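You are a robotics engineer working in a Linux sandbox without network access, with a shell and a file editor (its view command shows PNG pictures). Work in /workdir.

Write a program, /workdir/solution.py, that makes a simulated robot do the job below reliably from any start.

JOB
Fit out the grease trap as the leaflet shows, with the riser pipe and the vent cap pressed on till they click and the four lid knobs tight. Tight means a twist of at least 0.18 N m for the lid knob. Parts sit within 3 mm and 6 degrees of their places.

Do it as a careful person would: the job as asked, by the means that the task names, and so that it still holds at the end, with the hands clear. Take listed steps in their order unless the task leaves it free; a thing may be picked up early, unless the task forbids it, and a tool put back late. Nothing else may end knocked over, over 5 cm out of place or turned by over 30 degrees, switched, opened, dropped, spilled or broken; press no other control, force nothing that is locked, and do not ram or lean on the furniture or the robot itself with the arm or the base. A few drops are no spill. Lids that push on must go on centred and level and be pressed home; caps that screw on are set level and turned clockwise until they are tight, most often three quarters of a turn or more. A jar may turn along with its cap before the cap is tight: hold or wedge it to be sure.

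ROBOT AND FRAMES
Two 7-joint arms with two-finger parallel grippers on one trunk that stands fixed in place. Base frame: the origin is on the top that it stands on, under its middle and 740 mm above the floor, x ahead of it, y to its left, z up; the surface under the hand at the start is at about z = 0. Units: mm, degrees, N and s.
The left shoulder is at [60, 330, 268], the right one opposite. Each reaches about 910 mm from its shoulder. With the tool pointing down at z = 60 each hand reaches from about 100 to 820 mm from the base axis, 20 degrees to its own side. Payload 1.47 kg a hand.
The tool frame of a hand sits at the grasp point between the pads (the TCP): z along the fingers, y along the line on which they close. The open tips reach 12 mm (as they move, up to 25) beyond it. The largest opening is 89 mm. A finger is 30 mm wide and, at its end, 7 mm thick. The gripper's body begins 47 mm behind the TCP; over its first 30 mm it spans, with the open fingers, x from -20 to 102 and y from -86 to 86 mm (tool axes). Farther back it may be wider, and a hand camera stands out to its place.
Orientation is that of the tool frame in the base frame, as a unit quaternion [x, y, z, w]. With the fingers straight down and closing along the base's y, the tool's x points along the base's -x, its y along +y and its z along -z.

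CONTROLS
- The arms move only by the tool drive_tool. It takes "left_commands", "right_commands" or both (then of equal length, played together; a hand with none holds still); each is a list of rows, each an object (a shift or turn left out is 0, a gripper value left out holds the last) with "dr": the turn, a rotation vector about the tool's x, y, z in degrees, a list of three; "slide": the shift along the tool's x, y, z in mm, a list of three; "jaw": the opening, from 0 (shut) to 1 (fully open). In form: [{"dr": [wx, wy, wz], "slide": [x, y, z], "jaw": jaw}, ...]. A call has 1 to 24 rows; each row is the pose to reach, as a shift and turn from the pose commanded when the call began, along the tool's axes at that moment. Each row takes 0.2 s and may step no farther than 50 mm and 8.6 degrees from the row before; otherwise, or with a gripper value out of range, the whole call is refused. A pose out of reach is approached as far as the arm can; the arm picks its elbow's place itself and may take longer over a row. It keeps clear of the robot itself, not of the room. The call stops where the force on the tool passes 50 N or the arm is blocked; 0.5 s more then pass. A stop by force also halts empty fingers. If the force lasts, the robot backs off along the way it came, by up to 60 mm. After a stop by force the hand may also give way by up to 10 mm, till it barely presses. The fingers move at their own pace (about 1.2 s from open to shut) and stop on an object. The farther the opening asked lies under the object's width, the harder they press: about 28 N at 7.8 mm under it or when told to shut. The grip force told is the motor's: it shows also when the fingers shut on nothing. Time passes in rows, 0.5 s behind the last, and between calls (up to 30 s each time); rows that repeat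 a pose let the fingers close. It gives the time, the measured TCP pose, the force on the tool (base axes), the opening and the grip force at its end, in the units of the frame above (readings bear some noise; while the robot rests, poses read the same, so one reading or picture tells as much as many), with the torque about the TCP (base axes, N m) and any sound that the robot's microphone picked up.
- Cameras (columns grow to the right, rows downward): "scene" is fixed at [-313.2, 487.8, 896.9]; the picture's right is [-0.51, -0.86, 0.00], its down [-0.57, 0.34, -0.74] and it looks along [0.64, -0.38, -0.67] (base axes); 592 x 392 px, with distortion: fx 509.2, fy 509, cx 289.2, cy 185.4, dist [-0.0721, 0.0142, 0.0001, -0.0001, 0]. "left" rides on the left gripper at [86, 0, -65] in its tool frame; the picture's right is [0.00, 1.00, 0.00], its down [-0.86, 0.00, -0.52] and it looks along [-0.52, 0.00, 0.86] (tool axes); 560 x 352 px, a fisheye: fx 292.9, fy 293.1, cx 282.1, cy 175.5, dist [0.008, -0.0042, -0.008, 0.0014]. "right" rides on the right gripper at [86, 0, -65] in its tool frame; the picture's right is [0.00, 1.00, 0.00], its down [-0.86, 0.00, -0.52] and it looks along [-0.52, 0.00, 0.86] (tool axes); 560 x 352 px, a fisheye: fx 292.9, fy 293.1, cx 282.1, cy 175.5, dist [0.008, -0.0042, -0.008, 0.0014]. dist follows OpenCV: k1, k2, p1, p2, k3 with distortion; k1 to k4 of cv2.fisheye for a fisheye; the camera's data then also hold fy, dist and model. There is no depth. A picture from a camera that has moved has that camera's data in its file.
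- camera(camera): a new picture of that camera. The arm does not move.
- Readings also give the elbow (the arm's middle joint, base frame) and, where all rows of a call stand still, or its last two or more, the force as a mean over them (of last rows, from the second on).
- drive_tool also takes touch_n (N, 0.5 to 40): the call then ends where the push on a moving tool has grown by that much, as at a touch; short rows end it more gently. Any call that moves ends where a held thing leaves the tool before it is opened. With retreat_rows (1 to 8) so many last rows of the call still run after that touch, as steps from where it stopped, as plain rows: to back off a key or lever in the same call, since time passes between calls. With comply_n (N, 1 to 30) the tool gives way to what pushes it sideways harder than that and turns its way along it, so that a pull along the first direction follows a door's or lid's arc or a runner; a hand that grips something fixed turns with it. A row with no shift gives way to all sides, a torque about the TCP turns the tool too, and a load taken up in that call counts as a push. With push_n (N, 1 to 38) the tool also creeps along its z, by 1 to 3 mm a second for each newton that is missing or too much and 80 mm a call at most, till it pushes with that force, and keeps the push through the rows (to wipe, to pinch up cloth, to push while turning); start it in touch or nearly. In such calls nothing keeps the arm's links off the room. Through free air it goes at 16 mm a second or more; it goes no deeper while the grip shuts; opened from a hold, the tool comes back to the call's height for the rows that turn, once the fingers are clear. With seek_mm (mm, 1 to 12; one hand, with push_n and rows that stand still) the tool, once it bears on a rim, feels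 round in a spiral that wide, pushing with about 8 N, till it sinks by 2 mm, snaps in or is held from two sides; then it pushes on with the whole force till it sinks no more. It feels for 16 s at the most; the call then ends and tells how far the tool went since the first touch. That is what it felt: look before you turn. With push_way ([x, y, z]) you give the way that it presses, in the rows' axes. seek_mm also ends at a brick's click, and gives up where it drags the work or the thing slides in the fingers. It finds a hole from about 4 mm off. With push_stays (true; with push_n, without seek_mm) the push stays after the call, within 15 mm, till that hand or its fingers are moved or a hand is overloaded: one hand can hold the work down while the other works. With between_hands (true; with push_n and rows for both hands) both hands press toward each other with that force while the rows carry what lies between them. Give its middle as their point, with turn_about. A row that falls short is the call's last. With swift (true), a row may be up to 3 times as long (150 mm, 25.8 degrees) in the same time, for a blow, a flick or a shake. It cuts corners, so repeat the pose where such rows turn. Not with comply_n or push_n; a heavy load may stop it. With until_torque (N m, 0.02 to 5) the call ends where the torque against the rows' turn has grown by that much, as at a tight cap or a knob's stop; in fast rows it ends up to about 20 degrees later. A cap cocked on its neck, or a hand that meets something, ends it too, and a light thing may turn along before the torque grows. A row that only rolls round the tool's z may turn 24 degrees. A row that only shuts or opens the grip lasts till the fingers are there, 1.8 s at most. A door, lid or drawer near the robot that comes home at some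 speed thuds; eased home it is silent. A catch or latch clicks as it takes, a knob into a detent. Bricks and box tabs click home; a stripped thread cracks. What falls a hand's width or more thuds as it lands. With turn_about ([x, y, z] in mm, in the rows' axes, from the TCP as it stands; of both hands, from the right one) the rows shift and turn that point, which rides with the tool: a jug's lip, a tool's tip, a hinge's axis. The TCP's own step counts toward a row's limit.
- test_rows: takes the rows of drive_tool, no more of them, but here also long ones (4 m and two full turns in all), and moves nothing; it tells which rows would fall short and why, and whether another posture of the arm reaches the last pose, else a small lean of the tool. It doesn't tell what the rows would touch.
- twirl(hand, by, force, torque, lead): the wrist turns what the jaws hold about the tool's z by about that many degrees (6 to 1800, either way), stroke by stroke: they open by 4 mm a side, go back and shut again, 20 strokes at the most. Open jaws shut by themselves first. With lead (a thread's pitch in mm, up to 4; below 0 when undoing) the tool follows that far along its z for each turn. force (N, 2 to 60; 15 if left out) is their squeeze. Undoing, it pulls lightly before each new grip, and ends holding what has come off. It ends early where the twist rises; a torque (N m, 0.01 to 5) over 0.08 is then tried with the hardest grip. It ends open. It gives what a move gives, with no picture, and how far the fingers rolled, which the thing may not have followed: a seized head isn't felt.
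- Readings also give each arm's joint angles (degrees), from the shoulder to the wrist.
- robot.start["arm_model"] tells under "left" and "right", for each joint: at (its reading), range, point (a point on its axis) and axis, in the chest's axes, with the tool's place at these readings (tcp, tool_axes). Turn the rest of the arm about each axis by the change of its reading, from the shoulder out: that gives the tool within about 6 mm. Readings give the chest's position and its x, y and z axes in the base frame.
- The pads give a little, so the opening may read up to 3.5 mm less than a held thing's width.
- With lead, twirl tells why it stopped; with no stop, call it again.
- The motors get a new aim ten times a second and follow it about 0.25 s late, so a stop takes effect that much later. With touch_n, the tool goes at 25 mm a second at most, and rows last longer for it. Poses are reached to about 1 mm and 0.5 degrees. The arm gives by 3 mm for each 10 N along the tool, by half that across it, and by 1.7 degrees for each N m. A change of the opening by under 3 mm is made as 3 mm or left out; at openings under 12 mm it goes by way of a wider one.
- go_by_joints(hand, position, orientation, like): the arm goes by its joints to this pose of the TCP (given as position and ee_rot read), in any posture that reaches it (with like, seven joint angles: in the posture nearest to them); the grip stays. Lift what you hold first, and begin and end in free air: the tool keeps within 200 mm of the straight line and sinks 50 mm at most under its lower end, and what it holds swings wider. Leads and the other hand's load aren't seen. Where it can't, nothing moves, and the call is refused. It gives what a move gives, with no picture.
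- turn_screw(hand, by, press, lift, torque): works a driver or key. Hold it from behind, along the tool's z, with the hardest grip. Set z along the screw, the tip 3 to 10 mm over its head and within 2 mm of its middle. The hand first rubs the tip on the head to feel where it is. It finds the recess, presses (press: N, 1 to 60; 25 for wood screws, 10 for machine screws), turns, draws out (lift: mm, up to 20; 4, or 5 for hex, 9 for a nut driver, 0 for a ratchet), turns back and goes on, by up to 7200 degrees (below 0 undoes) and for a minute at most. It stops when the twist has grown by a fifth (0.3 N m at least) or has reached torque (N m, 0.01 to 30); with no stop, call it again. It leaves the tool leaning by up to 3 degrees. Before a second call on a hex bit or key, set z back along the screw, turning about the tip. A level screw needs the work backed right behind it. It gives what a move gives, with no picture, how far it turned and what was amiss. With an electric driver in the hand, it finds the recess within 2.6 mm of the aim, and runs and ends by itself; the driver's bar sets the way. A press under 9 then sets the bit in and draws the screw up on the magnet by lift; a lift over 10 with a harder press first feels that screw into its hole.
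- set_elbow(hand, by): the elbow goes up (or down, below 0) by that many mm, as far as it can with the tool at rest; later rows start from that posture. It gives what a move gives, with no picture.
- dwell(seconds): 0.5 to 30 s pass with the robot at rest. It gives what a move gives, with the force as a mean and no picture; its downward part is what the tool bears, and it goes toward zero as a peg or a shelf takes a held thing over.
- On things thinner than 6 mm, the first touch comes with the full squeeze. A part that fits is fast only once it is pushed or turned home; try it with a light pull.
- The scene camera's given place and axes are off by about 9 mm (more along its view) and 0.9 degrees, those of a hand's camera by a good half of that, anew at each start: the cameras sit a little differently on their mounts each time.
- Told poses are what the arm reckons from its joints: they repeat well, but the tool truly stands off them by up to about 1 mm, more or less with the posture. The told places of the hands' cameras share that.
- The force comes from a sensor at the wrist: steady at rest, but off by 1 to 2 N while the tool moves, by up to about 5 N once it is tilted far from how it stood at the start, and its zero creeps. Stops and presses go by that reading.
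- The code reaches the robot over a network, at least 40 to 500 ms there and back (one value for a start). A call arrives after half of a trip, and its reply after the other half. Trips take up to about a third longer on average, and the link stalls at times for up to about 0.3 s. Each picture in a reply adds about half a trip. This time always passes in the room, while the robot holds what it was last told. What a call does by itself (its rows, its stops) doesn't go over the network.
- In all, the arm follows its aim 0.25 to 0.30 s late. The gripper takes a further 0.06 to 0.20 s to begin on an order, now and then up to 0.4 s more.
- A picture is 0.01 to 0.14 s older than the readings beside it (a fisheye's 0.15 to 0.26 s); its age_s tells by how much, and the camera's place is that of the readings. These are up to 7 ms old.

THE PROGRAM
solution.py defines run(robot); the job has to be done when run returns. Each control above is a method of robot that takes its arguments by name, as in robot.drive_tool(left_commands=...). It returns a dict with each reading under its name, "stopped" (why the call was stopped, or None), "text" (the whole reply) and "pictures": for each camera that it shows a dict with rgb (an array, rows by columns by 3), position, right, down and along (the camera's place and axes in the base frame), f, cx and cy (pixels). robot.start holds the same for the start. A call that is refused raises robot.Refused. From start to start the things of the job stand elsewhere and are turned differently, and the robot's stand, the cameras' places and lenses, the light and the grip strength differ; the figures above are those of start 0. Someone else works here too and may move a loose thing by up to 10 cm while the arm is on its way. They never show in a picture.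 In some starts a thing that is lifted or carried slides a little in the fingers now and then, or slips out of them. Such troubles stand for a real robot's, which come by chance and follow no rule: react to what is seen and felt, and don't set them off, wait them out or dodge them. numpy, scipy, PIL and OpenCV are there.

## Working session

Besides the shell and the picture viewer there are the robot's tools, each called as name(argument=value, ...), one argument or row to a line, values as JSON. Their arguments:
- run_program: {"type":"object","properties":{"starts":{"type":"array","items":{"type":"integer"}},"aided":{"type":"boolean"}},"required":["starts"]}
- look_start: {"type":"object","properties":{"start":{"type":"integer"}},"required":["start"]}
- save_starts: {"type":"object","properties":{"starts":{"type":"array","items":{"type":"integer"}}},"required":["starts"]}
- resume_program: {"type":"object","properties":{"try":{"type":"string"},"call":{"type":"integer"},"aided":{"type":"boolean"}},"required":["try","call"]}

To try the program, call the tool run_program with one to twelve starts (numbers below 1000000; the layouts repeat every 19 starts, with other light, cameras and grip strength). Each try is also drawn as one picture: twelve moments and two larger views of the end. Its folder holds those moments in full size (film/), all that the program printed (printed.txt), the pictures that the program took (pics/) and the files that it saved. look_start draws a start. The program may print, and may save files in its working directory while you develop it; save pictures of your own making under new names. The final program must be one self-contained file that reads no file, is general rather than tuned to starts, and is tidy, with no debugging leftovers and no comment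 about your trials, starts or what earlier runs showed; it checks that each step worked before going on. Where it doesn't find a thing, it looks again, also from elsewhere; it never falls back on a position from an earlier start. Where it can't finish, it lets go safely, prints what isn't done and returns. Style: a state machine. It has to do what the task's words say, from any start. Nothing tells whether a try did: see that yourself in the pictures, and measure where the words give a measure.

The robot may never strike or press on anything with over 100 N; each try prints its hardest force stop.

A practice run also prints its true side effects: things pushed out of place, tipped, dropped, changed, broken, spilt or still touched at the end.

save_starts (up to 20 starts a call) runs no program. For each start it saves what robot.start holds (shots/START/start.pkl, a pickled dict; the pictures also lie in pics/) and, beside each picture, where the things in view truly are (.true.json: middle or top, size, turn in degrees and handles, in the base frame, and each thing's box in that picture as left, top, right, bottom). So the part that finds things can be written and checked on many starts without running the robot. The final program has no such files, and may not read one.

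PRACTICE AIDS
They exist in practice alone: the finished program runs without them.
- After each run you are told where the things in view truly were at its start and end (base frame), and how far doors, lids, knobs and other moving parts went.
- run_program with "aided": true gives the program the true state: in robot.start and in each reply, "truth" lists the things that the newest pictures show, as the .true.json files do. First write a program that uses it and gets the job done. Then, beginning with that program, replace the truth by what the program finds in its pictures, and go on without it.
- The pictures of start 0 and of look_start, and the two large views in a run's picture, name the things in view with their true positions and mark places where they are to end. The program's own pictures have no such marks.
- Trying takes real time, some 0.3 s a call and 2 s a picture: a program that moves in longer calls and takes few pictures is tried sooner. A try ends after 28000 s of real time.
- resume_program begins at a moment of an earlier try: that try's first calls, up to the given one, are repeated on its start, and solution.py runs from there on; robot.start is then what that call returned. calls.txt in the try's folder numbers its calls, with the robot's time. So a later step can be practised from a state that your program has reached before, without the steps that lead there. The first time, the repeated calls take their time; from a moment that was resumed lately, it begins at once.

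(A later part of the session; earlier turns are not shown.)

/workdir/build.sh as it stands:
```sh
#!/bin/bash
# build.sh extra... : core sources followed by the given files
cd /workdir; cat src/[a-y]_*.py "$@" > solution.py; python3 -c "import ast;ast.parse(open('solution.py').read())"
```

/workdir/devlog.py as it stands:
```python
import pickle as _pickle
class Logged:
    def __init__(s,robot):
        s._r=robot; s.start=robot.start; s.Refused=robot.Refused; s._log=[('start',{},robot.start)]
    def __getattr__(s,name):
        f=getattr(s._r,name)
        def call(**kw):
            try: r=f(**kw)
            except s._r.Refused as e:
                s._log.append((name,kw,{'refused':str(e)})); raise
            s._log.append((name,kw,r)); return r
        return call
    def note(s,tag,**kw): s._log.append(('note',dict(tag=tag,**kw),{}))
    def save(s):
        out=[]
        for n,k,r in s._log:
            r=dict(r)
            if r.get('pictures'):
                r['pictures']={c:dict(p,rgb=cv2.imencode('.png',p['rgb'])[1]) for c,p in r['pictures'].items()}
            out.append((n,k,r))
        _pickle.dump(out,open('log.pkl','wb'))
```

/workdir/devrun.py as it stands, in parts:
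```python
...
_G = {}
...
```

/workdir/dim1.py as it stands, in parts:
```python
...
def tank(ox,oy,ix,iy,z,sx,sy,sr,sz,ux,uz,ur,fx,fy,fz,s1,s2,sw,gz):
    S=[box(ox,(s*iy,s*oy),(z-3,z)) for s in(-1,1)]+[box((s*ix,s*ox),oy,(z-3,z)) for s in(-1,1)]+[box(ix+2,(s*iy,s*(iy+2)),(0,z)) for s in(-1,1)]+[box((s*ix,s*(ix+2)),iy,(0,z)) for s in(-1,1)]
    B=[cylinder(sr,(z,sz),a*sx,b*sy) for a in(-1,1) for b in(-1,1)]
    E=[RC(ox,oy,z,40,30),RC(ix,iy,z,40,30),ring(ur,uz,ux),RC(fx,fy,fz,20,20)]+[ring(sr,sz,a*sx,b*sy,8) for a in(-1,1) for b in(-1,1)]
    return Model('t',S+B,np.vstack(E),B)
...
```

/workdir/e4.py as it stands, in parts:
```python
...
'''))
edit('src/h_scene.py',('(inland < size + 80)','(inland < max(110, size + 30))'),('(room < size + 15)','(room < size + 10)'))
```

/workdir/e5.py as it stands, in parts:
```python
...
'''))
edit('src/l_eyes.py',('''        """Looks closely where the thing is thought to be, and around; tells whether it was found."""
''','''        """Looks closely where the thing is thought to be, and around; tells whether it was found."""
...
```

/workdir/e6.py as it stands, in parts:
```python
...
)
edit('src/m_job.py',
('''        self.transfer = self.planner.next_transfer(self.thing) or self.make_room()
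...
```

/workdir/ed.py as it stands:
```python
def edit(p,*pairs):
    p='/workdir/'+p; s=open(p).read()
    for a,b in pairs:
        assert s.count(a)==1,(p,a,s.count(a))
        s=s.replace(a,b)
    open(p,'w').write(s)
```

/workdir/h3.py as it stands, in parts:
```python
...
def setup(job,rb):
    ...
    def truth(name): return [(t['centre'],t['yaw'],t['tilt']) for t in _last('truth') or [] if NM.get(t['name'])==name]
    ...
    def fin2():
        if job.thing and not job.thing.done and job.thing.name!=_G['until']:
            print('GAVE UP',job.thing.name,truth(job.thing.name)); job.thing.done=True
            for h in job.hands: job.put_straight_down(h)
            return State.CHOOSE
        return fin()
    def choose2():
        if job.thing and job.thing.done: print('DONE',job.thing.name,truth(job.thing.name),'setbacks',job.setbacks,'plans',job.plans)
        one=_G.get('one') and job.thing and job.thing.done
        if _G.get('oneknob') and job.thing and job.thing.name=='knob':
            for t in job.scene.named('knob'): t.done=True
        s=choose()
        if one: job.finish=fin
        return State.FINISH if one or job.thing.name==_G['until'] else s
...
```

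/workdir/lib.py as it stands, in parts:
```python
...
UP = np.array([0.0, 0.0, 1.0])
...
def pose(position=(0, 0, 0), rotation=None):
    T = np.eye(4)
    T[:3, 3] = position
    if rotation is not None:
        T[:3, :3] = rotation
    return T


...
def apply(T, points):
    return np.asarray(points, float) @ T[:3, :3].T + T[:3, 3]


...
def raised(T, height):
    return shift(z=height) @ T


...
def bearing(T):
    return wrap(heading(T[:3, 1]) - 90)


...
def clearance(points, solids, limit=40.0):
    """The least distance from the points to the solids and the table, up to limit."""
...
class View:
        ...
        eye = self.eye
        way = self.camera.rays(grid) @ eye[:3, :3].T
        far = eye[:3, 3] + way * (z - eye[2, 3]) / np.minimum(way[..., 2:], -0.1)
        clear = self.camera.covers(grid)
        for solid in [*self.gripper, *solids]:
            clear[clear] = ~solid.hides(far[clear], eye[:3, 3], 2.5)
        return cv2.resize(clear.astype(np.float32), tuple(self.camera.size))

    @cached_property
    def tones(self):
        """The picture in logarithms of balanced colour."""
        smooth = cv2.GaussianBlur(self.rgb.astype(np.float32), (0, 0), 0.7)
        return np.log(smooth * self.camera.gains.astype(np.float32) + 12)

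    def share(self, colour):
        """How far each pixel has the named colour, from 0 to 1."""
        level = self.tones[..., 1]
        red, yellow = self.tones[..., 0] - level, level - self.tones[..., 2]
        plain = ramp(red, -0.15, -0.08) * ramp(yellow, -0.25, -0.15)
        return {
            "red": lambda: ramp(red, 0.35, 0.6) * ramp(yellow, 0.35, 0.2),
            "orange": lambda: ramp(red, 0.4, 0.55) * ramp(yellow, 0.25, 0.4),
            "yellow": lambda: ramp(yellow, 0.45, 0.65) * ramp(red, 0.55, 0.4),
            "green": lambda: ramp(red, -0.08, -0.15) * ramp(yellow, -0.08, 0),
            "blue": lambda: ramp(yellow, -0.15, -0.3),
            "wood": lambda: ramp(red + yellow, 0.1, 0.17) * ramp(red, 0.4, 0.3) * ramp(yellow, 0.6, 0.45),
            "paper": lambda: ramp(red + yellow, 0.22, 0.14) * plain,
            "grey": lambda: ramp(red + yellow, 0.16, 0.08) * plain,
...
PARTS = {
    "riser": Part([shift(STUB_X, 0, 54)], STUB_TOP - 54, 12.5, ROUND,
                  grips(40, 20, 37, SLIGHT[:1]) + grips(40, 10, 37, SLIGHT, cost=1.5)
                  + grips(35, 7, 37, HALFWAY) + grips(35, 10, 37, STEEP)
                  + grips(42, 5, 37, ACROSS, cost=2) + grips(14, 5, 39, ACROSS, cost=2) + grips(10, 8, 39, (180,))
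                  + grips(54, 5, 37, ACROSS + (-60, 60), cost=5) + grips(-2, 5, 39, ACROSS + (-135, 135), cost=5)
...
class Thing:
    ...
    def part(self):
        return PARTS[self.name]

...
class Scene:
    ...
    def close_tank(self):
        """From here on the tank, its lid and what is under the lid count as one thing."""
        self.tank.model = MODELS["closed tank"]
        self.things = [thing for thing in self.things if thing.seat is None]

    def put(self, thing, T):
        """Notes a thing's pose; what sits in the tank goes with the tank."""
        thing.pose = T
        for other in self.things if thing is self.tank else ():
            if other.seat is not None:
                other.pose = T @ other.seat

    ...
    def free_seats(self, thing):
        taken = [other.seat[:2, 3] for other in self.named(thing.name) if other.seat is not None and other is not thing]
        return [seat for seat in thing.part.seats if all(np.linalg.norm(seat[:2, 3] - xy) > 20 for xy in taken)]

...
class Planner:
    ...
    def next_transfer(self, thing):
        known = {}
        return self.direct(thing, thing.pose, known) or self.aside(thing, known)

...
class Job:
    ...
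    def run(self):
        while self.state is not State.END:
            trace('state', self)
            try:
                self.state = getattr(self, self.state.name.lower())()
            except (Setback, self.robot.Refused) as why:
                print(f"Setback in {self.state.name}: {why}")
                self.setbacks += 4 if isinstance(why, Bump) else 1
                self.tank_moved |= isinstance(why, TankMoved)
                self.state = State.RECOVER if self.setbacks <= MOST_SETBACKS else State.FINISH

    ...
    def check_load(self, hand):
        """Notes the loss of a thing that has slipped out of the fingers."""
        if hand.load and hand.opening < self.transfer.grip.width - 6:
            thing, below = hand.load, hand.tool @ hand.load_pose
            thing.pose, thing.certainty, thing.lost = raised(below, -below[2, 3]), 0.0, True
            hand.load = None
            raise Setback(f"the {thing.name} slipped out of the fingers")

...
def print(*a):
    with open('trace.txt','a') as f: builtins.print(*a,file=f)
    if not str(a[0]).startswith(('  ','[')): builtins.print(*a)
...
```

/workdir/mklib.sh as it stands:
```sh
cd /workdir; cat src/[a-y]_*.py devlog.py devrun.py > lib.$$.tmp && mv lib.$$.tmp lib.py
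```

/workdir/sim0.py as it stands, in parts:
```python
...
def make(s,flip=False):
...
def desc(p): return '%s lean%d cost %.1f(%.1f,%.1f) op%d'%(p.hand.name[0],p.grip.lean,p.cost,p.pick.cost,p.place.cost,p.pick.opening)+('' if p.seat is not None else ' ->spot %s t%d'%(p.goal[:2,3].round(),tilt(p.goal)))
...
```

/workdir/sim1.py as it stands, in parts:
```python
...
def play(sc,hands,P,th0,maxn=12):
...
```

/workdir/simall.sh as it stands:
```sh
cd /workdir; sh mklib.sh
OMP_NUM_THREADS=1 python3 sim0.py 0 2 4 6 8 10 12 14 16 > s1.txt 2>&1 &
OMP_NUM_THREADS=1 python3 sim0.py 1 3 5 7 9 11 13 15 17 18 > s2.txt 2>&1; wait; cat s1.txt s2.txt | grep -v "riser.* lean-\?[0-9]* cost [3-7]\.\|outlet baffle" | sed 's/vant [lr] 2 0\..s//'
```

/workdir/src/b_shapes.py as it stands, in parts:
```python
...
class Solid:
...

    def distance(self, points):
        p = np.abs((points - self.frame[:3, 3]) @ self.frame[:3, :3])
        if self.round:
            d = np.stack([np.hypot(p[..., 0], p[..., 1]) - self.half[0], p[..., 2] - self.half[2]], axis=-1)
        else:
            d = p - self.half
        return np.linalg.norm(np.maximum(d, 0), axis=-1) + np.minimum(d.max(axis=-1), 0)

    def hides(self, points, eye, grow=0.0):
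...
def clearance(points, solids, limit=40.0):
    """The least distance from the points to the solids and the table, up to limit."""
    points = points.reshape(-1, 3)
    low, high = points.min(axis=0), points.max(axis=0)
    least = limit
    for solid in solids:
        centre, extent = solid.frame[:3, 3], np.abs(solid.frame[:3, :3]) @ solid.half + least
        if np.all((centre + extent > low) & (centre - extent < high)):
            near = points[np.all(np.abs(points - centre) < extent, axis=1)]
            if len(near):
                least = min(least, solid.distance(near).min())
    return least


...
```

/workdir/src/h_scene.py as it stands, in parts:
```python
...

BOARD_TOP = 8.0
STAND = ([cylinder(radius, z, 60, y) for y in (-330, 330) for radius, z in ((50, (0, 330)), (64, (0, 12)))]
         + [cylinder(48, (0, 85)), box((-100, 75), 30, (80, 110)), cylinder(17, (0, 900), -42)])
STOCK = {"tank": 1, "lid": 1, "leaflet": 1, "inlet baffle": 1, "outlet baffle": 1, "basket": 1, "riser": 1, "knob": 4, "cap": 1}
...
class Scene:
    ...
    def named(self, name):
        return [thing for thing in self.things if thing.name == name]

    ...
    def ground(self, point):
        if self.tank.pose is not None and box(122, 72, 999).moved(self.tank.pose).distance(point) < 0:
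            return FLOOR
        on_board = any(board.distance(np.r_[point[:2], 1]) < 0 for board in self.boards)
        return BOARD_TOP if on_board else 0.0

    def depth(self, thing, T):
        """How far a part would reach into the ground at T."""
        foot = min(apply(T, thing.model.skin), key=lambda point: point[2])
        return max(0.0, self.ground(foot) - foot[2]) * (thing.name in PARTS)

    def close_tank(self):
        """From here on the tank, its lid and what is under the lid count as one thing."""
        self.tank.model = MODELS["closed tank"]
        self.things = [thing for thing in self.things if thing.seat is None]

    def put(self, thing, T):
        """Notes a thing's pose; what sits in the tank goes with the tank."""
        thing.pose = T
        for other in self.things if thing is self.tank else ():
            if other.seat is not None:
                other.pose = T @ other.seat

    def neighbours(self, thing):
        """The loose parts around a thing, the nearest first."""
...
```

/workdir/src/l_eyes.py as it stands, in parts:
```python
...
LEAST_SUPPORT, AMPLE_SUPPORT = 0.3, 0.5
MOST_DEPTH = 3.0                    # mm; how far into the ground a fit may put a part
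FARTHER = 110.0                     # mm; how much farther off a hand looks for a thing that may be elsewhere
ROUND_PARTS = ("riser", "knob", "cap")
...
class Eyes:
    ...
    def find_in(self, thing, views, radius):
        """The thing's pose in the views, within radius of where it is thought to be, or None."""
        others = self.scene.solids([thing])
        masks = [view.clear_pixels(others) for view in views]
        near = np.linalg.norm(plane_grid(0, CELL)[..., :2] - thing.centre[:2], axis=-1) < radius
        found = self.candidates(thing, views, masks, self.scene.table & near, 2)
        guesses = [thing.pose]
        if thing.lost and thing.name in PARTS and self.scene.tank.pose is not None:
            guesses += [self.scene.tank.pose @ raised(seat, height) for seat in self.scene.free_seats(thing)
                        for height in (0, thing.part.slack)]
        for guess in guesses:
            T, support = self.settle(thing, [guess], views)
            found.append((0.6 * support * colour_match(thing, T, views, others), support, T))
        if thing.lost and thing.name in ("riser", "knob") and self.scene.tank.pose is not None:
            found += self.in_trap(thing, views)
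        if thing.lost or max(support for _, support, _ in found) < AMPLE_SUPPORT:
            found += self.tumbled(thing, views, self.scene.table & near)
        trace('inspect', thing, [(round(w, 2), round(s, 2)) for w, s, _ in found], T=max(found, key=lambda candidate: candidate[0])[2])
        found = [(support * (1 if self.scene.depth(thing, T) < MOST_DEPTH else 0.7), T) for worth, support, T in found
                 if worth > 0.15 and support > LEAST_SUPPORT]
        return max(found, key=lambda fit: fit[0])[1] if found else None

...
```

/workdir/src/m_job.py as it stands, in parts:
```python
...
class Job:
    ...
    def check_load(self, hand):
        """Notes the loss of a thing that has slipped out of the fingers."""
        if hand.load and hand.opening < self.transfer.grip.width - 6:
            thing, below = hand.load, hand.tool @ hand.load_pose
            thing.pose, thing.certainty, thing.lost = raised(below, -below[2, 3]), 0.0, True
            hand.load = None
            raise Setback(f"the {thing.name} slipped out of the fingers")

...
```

```bash
cd /workdir; cp -r src src_bak_0210; cat > /tmp/e.py <<'EOF'
from ed import edit
edit('src/h_scene.py',
('''        return max(0.0, self.ground(foot) - foot[2]) * (thing.name in PARTS)
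''','''        return max(0.0, self.ground(foot) - foot[2]) * (thing.name in PARTS)

    def has_room(self, thing, T):
        """Whether a part could lie at T without reaching into the ground or the leaflet."""
        sheets = [solid for leaflet in self.named("leaflet") if leaflet.pose is not None for solid in leaflet.solids]
        inside = thing.name in PARTS and clearance(apply(T, thing.model.skin), sheets) < -2 * MOST_DEPTH
        return self.depth(thing, T) < MOST_DEPTH and not inside

    def landing(self, thing, T):
        """Where a thing that falls straight down from T first meets something."""
        points, solids = apply(T, thing.model.skin), self.solids([thing])
        height = points[:, 2].min()
        drops = (drop for drop in np.arange(0, height, 4) if clearance(points - drop * UP, solids) < 0)
        return raised(T, -next(drops, height))
'''),
('''BOARD_TOP = 8.0
''','''BOARD_TOP = 8.0
MOST_DEPTH = 3.0                    # how far into the ground a fit may put a part
'''))
edit('src/l_eyes.py',
('''MOST_DEPTH = 3.0                    # mm; how far into the ground a fit may put a part
''',''),
('(1 if self.scene.depth(thing, T) < MOST_DEPTH else 0.7)','(1 if self.scene.has_room(thing, T) else 0.7)'))
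edit('src/m_job.py',
('''            thing, below = hand.load, hand.tool @ hand.load_pose
            thing.pose, thing.certainty, thing.lost = raised(below, -below[2, 3]), 0.0, True
''','''            thing = hand.load
            thing.pose, thing.certainty, thing.lost = self.scene.landing(thing, hand.tool @ hand.load_pose), 0.0, True
'''))
EOF
python3 /tmp/e.py 2>&1 || PYTHONPATH=. python3 /tmp/e.py; sh mklib.sh; cat sim0.py; cat sim2.py; cat sim5.py
```

```text
from dv import *
import functools; print=functools.partial(print,flush=True)
import json,glob
class FakeRobot:
    def __init__(s,n): s.start=pickle.load(open(f'shots/{n}/start.pkl','rb'))
def truth_of(s):
    th={}
    for f in glob.glob(f'shots/{s}/pics/*.true.json'):
        for t in json.load(open(f))['things']: th[(t['name'],tuple(t['centre']))]=t
    return list(th.values())
def true_pose(t,flip=False):
    n=NM[t['name']]; m=MODELS[n]; C=np.array(t['centre'],float)
    if n=='leaflet': return flat(*C[:2],0,t['yaw']+90)@shift(x=-96.5)
    if t['tilt']>30: return pose(C)@turn(z=t['yaw']+180*flip)@turn(y=90)@pose(-m.middle)
    return flat(*C[:2],t['foot_top_z'][0],t['yaw'])
def make(s,flip=False):
    r=FakeRobot(s); hands=[Hand(r,h) for h in HANDS]; sc=Scene(); sc.clutter=[]; tr=truth_of(s)
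    for t in tr:
        n=NM.get(t['name'])
        if n:
            th=[x for x in sc.named(n) if x.pose is None]
            if th: th[0].pose=true_pose(t,flip)
        elif 'board' in t['name'] and 'size' in t: sc.boards.append(box(t['size'][0]/2,t['size'][1]/2,(0,8)).moved(flat(*t['centre'][:2],0,t['yaw'])))
    for th in sc.things:
        if 'baffle' in th.name: sc.racks.append(box(9.5,54,(0,25)).moved(th.pose))
    g=plane_grid(0,CELL); y0=sc.tank.pose[1,3]
    sc.table=(g[...,0]>-60)&(g[...,0]<718)&(g[...,1]>min(-420,y0-600))&(g[...,1]<max(420,y0+520)); sc.bare=sc.table.copy()
    for b in sc.boards: sc.bare&=b.distance(g+UP)>0
    for h in hands: h.joints=REST; h.parked=True
    return sc,hands,Planner(sc,hands)
def desc(p): return '%s lean%d cost %.1f(%.1f,%.1f) op%d'%(p.hand.name[0],p.grip.lean,p.cost,p.pick.cost,p.place.cost,p.pick.opening)+('' if p.seat is not None else ' ->spot %s t%d'%(p.goal[:2,3].round(),tilt(p.goal)))
if __name__=='__main__':
  for s in map(int,sys.argv[1:]):
    for flip in (0,1):
        sc,hands,P=make(s,flip); print('START',s,flip,[t.name for t in sc.things if t.pose is None])
        for n in ['riser','inlet baffle','outlet baffle','basket','lid','knob','cap'][:1 if flip else 9]:
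            for th in sc.named(n):
                if th.pose is None: continue
                for k in range(4):
                    t0=time.time(); h,vs=P.vantages(th,hands,2); t1=time.time(); p=P.next_transfer(th)
                    (not p or p.cost>11 or len(vs)<2 or k>1 or (k and n!='riser')) and print('  ',n,'vant',h.name[0],len(vs),'%.1fs'%(t1-t0),desc(p) if p else 'NO PLAN !!!!!','%.1fs'%(time.time()-t1))
                    if not p: break
                    for a in hands: a.parked=a is not p.hand; a.joints=REST
                    for q,load in ((p.pick.posture,None),(p.place.posture,th)):
                        p.hand.load,p.hand.load_pose=load,inv(p.grip.tool); q0=p.hand.joints; r=next(P.routes(p.hand,q),None); p.hand.joints=q
                        if r is None: print('      route None',q0.round(),q.round())
                    p.hand.load=None
                    th.pose=p.goal
                    if p.seat is not None:
                        th.seat=p.seat; sc.put(sc.tank,sc.tank.pose)
                        if n=='lid': sc.close_tank()
                        if n in('knob','cap','riser'):
                            h,r=P.from_above(th,(0,0,{'knob':7,'cap':18.5,'riser':52}[n]),{'knob':(44,27),'cap':(0,0),'riser':(25,25)}[n]); h or print('NO SCREW',n)
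                        break
from sim1 import *
from dv2 import jobat
def real(d,name,state='PLAN'):
    d='runs/'+d; first=pickle.load(open(d+'/first.pkl','rb')); cps={k:pickle.loads(v) for k,v in pickle.load(open(d+'/cps.pkl','rb')).items()}
    k=[k for k,c in sorted(cps.items()) if c['thing'] is not None and c['things'][c['thing']]['model']==name and c['state'] in('PLAN','PICK')][0]
    job=jobat(first,cps,k); job.planner.refused.clear()
    for h in job.hands: h.joints=REST; h.parked=True
    return job.scene,job.hands,job.planner
if __name__=='__main__':
  name=sys.argv[1].replace('_',' '); kind=sys.argv[2]
  for s in map(int,sys.argv[3:]):
    rng=np.random.default_rng(s)
    for k in range(2):
        sc,hands,P=real('023_start%d'%s,name); th=sc.named(name)[0]; home=th.centre
        for _ in range(999):
            p=home+rng.random()*(sc.tank.centre-home)+rng.normal(0,50,3); 
            rest=th.part.rests[-1][0] if kind=='flat' else turn(y=rng.choice([20,30,45,60]))
            T=flat(p[0],p[1],sc.ground(p),rng.uniform(0,360))@rest
            if kind!='flat': T=raised(T,sc.ground(p)-apply(T,th.model.skin)[:,2].min())
            if clearance(apply(T,th.model.skin),sc.solids([th]))>0 and clearance(apply(T,th.model.skin),sc.boards)>-1: break
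        g=plane_grid(0,CELL)[sc.table]
        th.pose=T; print(s,(g[:,1].min()-sc.tank.pose[1,3]).round(),(g[:,1].max()-sc.tank.pose[1,3]).round(),th.centre.round(),'yaw %d t%d'%(bearing(T),tilt(T)),' | '.join(play(sc,hands,P,th)))
from sim2 import *
for d in sys.argv[1:]:
    sc,hands,P=real(d,'riser'); th=sc.named('riser')[0]
    for b in sc.boards: sc.bare|=b.distance(plane_grid(0,CELL)+UP)<4
    print(d[4:],th.centre[:2].round(),' | '.join(play(sc,hands,P,th)).replace('. ',' ').replace('.]',']'),flush=True)
```

```bash
cd /workdir; sed -i 's/def has_room(self, thing, T)/def admits(self, thing, T)/' src/h_scene.py; sed -i 's/self.scene.has_room(thing, T)/self.scene.admits(thing, T)/' src/l_eyes.py; grep -n "has_room\|admits" src/*; time bash simall.sh | cut -c1-170 | grep -v "^START.*\[\]" | head -70
```

```text
src/h_scene.py:90:    def admits(self, thing, T):
src/j_plan.py:343:    def has_room(self, hand, way):
src/k_move.py:36:        if hand.joints[3] < 135 or hand.tool[0, 3] > 220 or not self.planner.has_room(hand, way):
src/l_eyes.py:208:        found = [(support * (1 if self.scene.admits(thing, T) else 0.7), T) for worth, support, T in found
Still running in the background as job /tmp/bash_jobs.1000/04324d4b2ef9 (pid 14395).
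```

```bash
cd /workdir; cat s1.txt s2.txt | cut -c1-140 | head -70
```

```text
START 0 0 []
START 0 1 []
START 2 0 []
   riser vant l 2 0.3s l lean90 cost 16.0(3.5,2.0) op71 ->spot [256. 326.] t89 59.6s
   riser vant r 2 0.4s r lean-60 cost 13.7(4.1,3.1) op56 ->spot [316. 300.] t0 21.7s
   riser vant r 2 0.2s l lean0 cost 7.3(4.4,2.4) op56 2.6s
   knob vant l 2 0.3s r lean30 cost 11.5(5.0,3.5) op46 9.2s
START 2 1 []
   riser vant l 2 0.3s l lean90 cost 16.0(3.5,2.0) op71 ->spot [256. 274.] t89 60.6s
   riser vant r 2 0.4s l lean45 cost 13.2(6.5,2.2) op56 ->spot [256. 300.] t0 13.0s
   riser vant l 2 0.4s r lean0 cost 7.3(1.2,5.6) op56 3.0s
START 4 0 []
   riser vant l 2 0.3s r lean90 cost 15.8(4.7,1.6) op56 ->spot [530.  84.] t89 40.4s
   riser vant r 2 0.2s l lean-60 cost 12.6(4.6,1.5) op56 ->spot [556.  84.] t0 11.7s
   riser vant l 2 0.2s l lean0 cost 3.6(1.2,2.4) op56 0.6s
START 4 1 []
   riser vant l 2 0.3s r lean-90 cost 16.9(3.6,1.7) op58 ->spot [556.  58.] t89 37.0s
   riser vant l 2 0.3s l lean0 cost 3.6(1.2,2.4) op56 0.7s
START 6 0 []
   riser vant l 2 0.3s l lean45 cost 13.5(5.9,2.7) op56 ->spot [160. 492.] t0 13.7s
   outlet baffle vant l 2 0.2s l lean0 cost 12.5(1.1,9.8) op31 0.5s
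START 6 1 []
   riser vant l 2 0.3s l lean90 cost 23.1(8.9,1.7) op71 ->spot [182. 552.] t89 40.7s
   riser vant l 2 0.2s l lean-60 cost 14.9(6.4,2.5) op46 ->spot [220. 564.] t0 18.4s
   riser vant l 2 0.2s l lean0 cost 6.1(3.2,2.9) op56 1.6s
START 8 0 []
   riser vant l 2 0.3s l lean90 cost 20.3(4.6,4.2) op58 ->spot [160. -74.] t89 68.4s
   riser vant l 2 0.3s r lean-75 cost 21.5(4.9,3.6) op56 ->spot [160. -48.] t0 12.1s
   riser vant r 2 0.3s l lean0 cost 4.0(1.3,2.1) op56 0.8s
START 1 0 []
   outlet baffle vant l 2 0.2s l lean0 cost 11.4(1.6,8.4) op31 0.4s
START 1 1 []
   riser vant l 2 0.1s l lean-60 cost 12.3(3.3,2.5) op56 ->spot [208. 636.] t0 8.4s
START 3 0 []
START 3 1 []
   riser vant l 2 0.2s l lean90 cost 14.1(2.1,1.5) op71 ->spot [566. 180.] t89 62.4s
   riser vant l 2 0.2s l lean-60 cost 12.9(5.3,1.5) op56 ->spot [592. 180.] t0 6.5s
   riser vant l 2 0.2s l lean0 cost 4.1(2.0,2.1) op56 0.5s
START 5 0 []
   riser vant r 2 0.4s r lean-75 cost 25.2(10.1,5.1) op46 ->spot [400. 300.] t0 38.9s
START 5 1 []
   riser vant r 2 0.3s r lean-90 cost 13.2(1.7,2.0) op56 ->spot [206. 264.] t89 102.0s
   riser vant r 2 0.4s l lean-60 cost 14.9(5.4,3.0) op46 ->spot [280. 300.] t0 26.5s
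   riser vant l 2 0.3s r lean0 cost 7.4(1.3,5.6) op56 3.7s
START 7 0 []
   outlet baffle vant l 2 0.4s l lean0 cost 11.7(1.2,9.0) op31 1.0s
START 7 1 []
   riser vant l 2 0.3s l lean-105 cost 17.0(1.9,2.0) op58 ->spot [578.  84.] t89 41.7s
   riser vant l 2 0.3s l lean-75 cost 17.0(3.1,4.4) op56 ->spot [604.  84.] t0 21.6s
   riser vant l 2 0.3s l lean0 cost 5.9(1.8,4.1) op56 2.7s
START 9 0 []
   riser vant l 2 0.3s l lean45 cost 15.6(7.9,2.7) op56 ->spot [232. 300.] t0 23.6s
START 9 1 []
```

```bash
cd /workdir; cat s1.txt s2.txt | cut -c1-140 | grep -i "start\|no plan\|none\|NO SCREW" | tr '\n' ';'; ps aux | grep sim0 | head
```

```text
START 0 0 [];START 0 1 [];START 2 0 [];START 2 1 [];START 4 0 [];START 4 1 [];START 6 0 [];START 6 1 [];START 8 0 [];START 8 1 [];START 10 0 [];   knob vant l 2 0.3s NO PLAN !!!!! 4.0s;START 10 1 [];START 12 0 [];START 12 1 [];START 14 0 [];START 14 1 [];START 1 0 [];START 1 1 [];START 3 0 [];START 3 1 [];START 5 0 [];START 5 1 [];START 7 0 [];START 7 1 [];START 9 0 [];START 9 1 [];START 11 0 [];START 11 1 [];START 13 0 [];START 13 1 [];START 15 0 [];START 15 1 [];agent    14763  0.0  0.0   4320  2616 ?        S    02:24   0:00 grep sim0
```

```bash
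cd /workdir; cat > t80.py <<'EOF'
from sim1 import *
import cProfile,pstats
sc,hands,P=make(2,0); th=sc.named('riser')[0]
pr=cProfile.Profile(); pr.enable(); p=P.next_transfer(th); pr.disable(); print(desc(p))
pstats.Stats(pr).sort_stats('cumtime').print_stats(22)
EOF
sleep 200; OMP_NUM_THREADS=1 python3 t80.py | cut -c1-150; grep -A8 "START 10 0" s1.txt
```

```text
l lean90 cost 16.0(3.5,2.0) op71 ->spot [256. 326.] t89
         16851630 function calls (16805162 primitive calls) in 65.338 seconds

   Ordered by: cumulative time
   List reduced from 237 to 22 due to restriction <22>

   ncalls  tottime  percall  cumtime  percall filename:lineno(function)
        1    0.000    0.000   65.339   65.339 /workdir/lib.py:1688(next_transfer)
       69    0.016    0.000   65.147    0.944 /workdir/lib.py:1619(transfer)
47266/5266    0.027    0.000   64.983    0.012 {built-in method builtins.all}
    10911    0.007    0.000   64.982    0.006 /workdir/lib.py:1638(<genexpr>)
     5723    0.010    0.000   64.976    0.011 /workdir/lib.py:1623(hold)
      765    0.024    0.000   64.957    0.085 /workdir/lib.py:1614(hold)
        1    0.001    0.001   64.912   64.912 /workdir/lib.py:1669(aside)
      765    0.110    0.000   63.168    0.083 /workdir/lib.py:1583(best_reach)
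    13544    2.094    0.000   56.286    0.004 /workdir/lib.py:1568(gap)
    42427   18.420    0.000   53.224    0.001 /workdir/lib.py:173(clearance)
  1806090   31.049    0.000   31.049    0.000 {method 'reduce' of 'numpy.ufunc' objects}
    40632    0.050    0.000    9.595    0.000 /workdir/lib.py:1572(<genexpr>)
   143177    0.069    0.000    7.883    0.000 {method 'max' of 'numpy.ndarray' objects}
   127821    0.060    0.000    6.864    0.000 {method 'min' of 'numpy.ndarray' objects}
     1490    1.035    0.001    5.686    0.004 /workdir/lib.py:300(solve)
       10    0.000    0.000    3.997    0.400 /workdir/lib.py:1666(direct)
       10    0.000    0.000    3.997    0.400 /workdir/lib.py:1643(to_seat)
       10    0.000    0.000    3.996    0.400 /workdir/lib.py:1667(<lambda>)


START 10 0 []
   riser vant l 2 0.3s r lean90 cost 13.8(1.9,1.5) op71 ->spot [136. 218.] t89 153.8s
   riser vant r 2 0.3s r lean-60 cost 12.6(2.8,3.7) op56 ->spot [136. 192.] t0 19.5s
   riser vant r 2 0.4s r lean0 cost 2.5(1.0,1.6) op56 0.8s
   knob vant l 2 0.3s NO PLAN !!!!! 4.0s
START 10 1 []
   riser vant l 2 0.3s r lean45 cost 11.9(3.3,3.5) op56 ->spot [196.  48.] t0 22.8s
START 12 0 []
   riser vant r 2 0.4s r lean-75 cost 21.2(5.0,6.2) op56 ->spot [280.  60.] t0 25.6s
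```

```bash
cd /workdir; cat > /tmp/e.py <<'EOF'
from ed import edit
edit('src/b_shapes.py',
('''    def distance(self, points):
        p = np.abs((points - self.frame[:3, 3]) @ self.frame[:3, :3])
        if self.round:
            d = np.stack([np.hypot(p[..., 0], p[..., 1]) - self.half[0], p[..., 2] - self.half[2]], axis=-1)
        else:
            d = p - self.half
        return np.linalg.norm(np.maximum(d, 0), axis=-1) + np.minimum(d.max(axis=-1), 0)
''','''    @cached_property
    def bounds(self):
        """Its ranges along the axes."""
        extent = np.abs(self.frame[:3, :3]) @ self.half
        return np.column_stack([self.frame[:3, 3] - extent, self.frame[:3, 3] + extent]).tolist()

    def distance(self, points):
        x, y, z = np.moveaxis(np.abs((points - self.frame[:3, 3]) @ self.frame[:3, :3]), -1, 0)
        across = [np.hypot(x, y) - self.half[0]] if self.round else [x - self.half[0], y - self.half[1]]
        d = np.array([*across, z - self.half[2]])
        return np.sqrt((np.maximum(d, 0) ** 2).sum(axis=0)) + np.minimum(d.max(axis=0), 0)
'''),
('''    """The least distance from the points to the solids and the table, up to limit."""
    points = points.reshape(-1, 3)
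    low, high = points.min(axis=0), points.max(axis=0)
    least = limit
    for solid in solids:
        centre, extent = solid.frame[:3, 3], np.abs(solid.frame[:3, :3]) @ solid.half + least
        if np.all((centre + extent > low) & (centre - extent < high)):
            near = points[np.all(np.abs(points - centre) < extent, axis=1)]
            if len(near):
                least = min(least, solid.distance(near).min())
    return least
''','''    """The least distance from the points to the solids, up to limit."""
    points = points.reshape(-1, 3)
    columns = points.T.copy()
    spread = np.column_stack([columns.min(axis=1), columns.max(axis=1)]).tolist()
    least = limit
    for solid in solids:
        if all(low - least < last and high + least > first for (low, high), (first, last) in zip(solid.bounds, spread)):
            low, high = np.array(solid.bounds).T[..., None]
            near = points[np.all((columns > low - least) & (columns < high + least), axis=0)]
            if len(near):
                least = min(least, float(solid.distance(near).min()))
    return least
'''))
EOF
PYTHONPATH=. python3 /tmp/e.py; sh mklib.sh; cat s1.txt s2.txt | grep -ci "no plan\|none\|NO SCREW";  OMP_NUM_THREADS=1 python3 t80.py | cut -c1-130; grep -n "vars(\|\.frame\b" devrun.py | head
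```

```text
1
l lean90 cost 16.0(3.5,2.0) op71 ->spot [256. 326.] t89
         17290493 function calls (16008746 primitive calls) in 20.726 seconds

   Ordered by: cumulative time
   List reduced from 242 to 22 due to restriction <22>

   ncalls  tottime  percall  cumtime  percall filename:lineno(function)
        1    0.000    0.000   20.726   20.726 /workdir/lib.py:1693(next_transfer)
       69    0.013    0.000   20.640    0.299 /workdir/lib.py:1624(transfer)
        1    0.001    0.001   20.605   20.605 /workdir/lib.py:1674(aside)
1282545/5266    0.435    0.000   20.488    0.004 {built-in method builtins.all}
    10911    0.005    0.000   20.487    0.002 /workdir/lib.py:1643(<genexpr>)
     5723    0.009    0.000   20.482    0.004 /workdir/lib.py:1628(hold)
      765    0.038    0.000   20.468    0.027 /workdir/lib.py:1619(hold)
      765    0.070    0.000   18.716    0.024 /workdir/lib.py:1588(best_reach)
    13544    1.996    0.000   12.100    0.001 /workdir/lib.py:1573(gap)
    42427    3.912    0.000    9.064    0.000 /workdir/lib.py:177(clearance)
     1490    1.057    0.001    5.838    0.004 /workdir/lib.py:305(solve)
     1112    0.015    0.000    3.621    0.003 /workdir/lib.py:1560(posture)
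      378    0.012    0.000    2.783    0.007 /workdir/lib.py:325(postures)
    57270    1.204    0.000    2.117    0.000 /workdir/lib.py:123(distance)
    19617    1.583    0.000    1.996    0.000 /workdir/lib.py:290(forward)
    40632    0.048    0.000    1.723    0.000 /workdir/lib.py:1577(<genexpr>)
       10    0.000    0.000    1.345    0.134 /workdir/lib.py:1671(direct)
       10    0.000    0.000    1.345    0.134 /workdir/lib.py:1648(to_seat)
       10    0.000    0.000    1.344    0.134 /workdir/lib.py:1672(<lambda>)
      765    0.063    0.000    1.166    0.002 /workdir/lib.py:1861(holding)


47:    return dict(things=[dict(vars(t),model=t.name) for t in sc.things],scene={k:v for k,v in vars(sc).items() if k in('table','bare')},
48:        solids={k:[(s.frame,s.half,s.round) for s in getattr(sc,k)] for k in('boards','racks','clutter')},
49:        hands=[dict({k:v for k,v in vars(h).items() if k not in('robot','arm','camera','load')},load=idx(h.load),mount=h.camera.mount,gains=h.camera.gains) for h in job.hands],
50:        job={k:v for k,v in vars(job).items() if isinstance(v,(int,float,str,bool))},state=job.state.name,thing=idx(job.thing),surveys=job.eyes.surveys,
51:        transfer=tr and dict(thing=idx(tr.thing),hand=job.hands.index(tr.hand),grip=vars(tr.grip),pick=vars(tr.pick),place=vars(tr.place),seat=tr.seat,release=tr.release))
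55:    for t,v in zip(sc.things,d['things']): vars(t).update({k:x for k,x in v.items() if k!='clicked'},model=MODELS[v['model']])
56:    vars(sc).update(d['scene']); vars(sc).update({k:[Solid(*s) for s in v] for k,v in d['solids'].items()})
58:        v=dict(v); h.camera.mount,h.camera.gains=v.pop('mount'),v.pop('gains'); vars(h).update(v,load=th(v['load']))
59:    vars(job).update(d['job']); job.state=State[d['state']]; job.thing=th(d['thing']); job.eyes.surveys=d['surveys']; t=d['transfer']
```

```bash
cd /workdir; cat > t81.py <<'EOF'
from sim1 import *
sc,hands,P=make(10,0)
print('tank',sc.tank.pose[:3,3].round(),bearing(sc.tank.pose))
for t in sc.things: print(t.name,t.centre.round(),end='; ')
for n in ['riser','inlet baffle','outlet baffle','basket','lid']:
    th=sc.named(n)[0]; th.seat=th.part.seats[0]; sc.put(sc.tank,sc.tank.pose)
sc.close_tank()
for th in sc.named('knob'):
    print(th.centre.round(),' | '.join(play(sc,hands,P,th)))
    th.seat=min(sc.free_seats(th),key=lambda s:np.linalg.norm((sc.tank.pose@s-th.pose)[:3,3])); sc.put(sc.tank,sc.tank.pose)
EOF
OMP_NUM_THREADS=1 python3 t81.py; grep -h "plan knob" runs/*start105/printed.txt runs/*start105/trace.txt | head
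```

```text
tank [335. -60.   0.] -89.99999999999999
tank [335. -60.  67.]; lid [ 399. -404.   38.]; leaflet [603. -60. 132.]; inlet baffle [396. 345.  59.]; outlet baffle [407. 296.  57.]; basket [430. 209.  58.]; riser [278. 149.  27.]; knob [159. 355.  13.]; knob [368. 459.  10.]; knob [161. 102.  10.]; knob [470. 153.  18.]; cap [335. 230.  17.]; [159. 355.  13.] DRAG r [14. 49.] 3s | r l90 w27 c20 seat+0 top280/1 1+0s
[368. 459.  10.] l l0 w27 c5 seat+0 top194/1 2+0s
[161. 102.  10.] r l0 w27 c5 seat+0 top186/1 1+0s
[470. 153.  18.] r l0 w27 c4 seat+0 top203/1 0+0s
   plan knob left lean 90 w 20 cost 21.6 (9.7 1.7) op 29 31 spot [ 136. -130.   14.] tilt 89
   plan knob left lean 90 w 27 cost 16.7 (4.0 3.6) op 46 38 seat+0 [420.  40. 124.] tilt 0
   plan knob left lean 90 w 27 cost 17.3 (4.0 3.8) op 46 38 seat+0 [420.  40. 124.] tilt 0
   plan knob left lean 90 w 27 cost 17.6 (4.0 4.0) op 46 38 spot [ 135. -129.   12.] tilt 90
   plan knob left lean 90 w 27 cost 16.7 (4.0 3.6) op 46 38 seat+0 [420.  40. 124.] tilt 0
   plan knob left lean 90 w 27 cost 17.2 (4.0 3.7) op 46 38 seat+0 [420.  40. 125.] tilt 0
   plan knob left lean 90 w 27 cost 17.3 (4.0 3.7) op 46 38 seat+0 [420.  40. 125.] tilt 0
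   plan knob left lean 90 w 27 cost 17.6 (4.0 4.0) op 46 38 spot [ 136. -129.   12.] tilt 90
   plan knob left lean -75 w 27 cost 16.1 (4.6 4.0) op 46 38 seat+0 [250.  39. 124.] tilt 0
   plan knob right lean 0 w 27 cost 4.8 (1.4 3.0) op 46 38 seat+0 [419.  41. 125.] tilt 0
```

```bash
cd /workdir; for d in runs/0[1-4]*; do f=$d/printed.txt; [ -f $f ] || continue; n=$(grep -c "slipped" $f); m=$(grep -c DROPPED $f); if [ $n -gt $m ]; then echo "$d forced=$m: $(grep slipped $f | sed 's/Setback in //; s/slipped out of the fingers//; s/: the//' | tr '\n' ';' | cut -c1-150)"; fi; done; ls runs | wc -l
```

```text
runs/019_start23 forced=0: SET_DOWN riser ;
runs/023_start65 forced=0: SET_DOWN riser ;PICK riser ;
runs/023_start72 forced=0: RECOVER riser ;
runs/023_start75 forced=0: RECOVER riser ;
runs/023_start80 forced=0: RECOVER outlet baffle ;
runs/024_start69 forced=0: the riser ;
runs/025_start69 forced=0: the inlet baffle ;
runs/026_start69 forced=0: the inlet baffle ;
runs/027_start69 forced=0: the basket ;
runs/036_start110 forced=0: SET_DOWN riser ;
runs/036_start112 forced=0: RECOVER riser ;RECOVER inlet baffle ;
runs/041_start108 forced=0: RECOVER cap ;
runs/042_start119 forced=0: PICK knob ;
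runs/042_start122 forced=0: PICK lid ;PICK knob ;
runs/042_start128 forced=0: PICK knob ;
runs/045_start135 forced=4: RECOVER riser ;RECOVER outlet baffle ;PICK basket ;RECOVER basket ;RECOVER lid ;
runs/045_start136 forced=4: RECOVER riser ;RECOVER inlet baffle ;RECOVER inlet baffle ;RECOVER basket ;PICK basket ;RECOVER lid ;
runs/045_start138 forced=5: RECOVER riser ;RECOVER outlet baffle ;PICK outlet baffle ;RECOVER basket ;RECOVER lid ;RECOVER knob ;
runs/045_start140 forced=2: PICK riser ;RECOVER riser ;RECOVER outlet baffle ;
114
```

```bash
cd /workdir; cat > /tmp/e.py <<'EOF'
from ed import edit
edit('h3.py',
("""truth(job.thing.name)); job.thing.done=True
""","""truth(job.thing.name)); job.thing.done=True
            if job.thing.name in _G.get('stopfail',()): return fin()
"""),
("""        one=_G.get('one')""","""        for n in _G.get('skip',()):
            for t in job.scene.named(n): t.done=True
        one=_G.get('one')"""))
EOF
PYTHONPATH=. python3 /tmp/e.py
echo "dict(hook='h3.py',until='x',oneknob=1,speed=40,seed=7,skip=['riser','inlet baffle','outlet baffle','basket'],stopfail=['lid'],drops={'lid':(0,1.1),'knob':(0,1.1),'cap':(0,1.1)})" > cfg.txt; ./build.sh devlog.py devrun.py
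```

```text
(no output)
```

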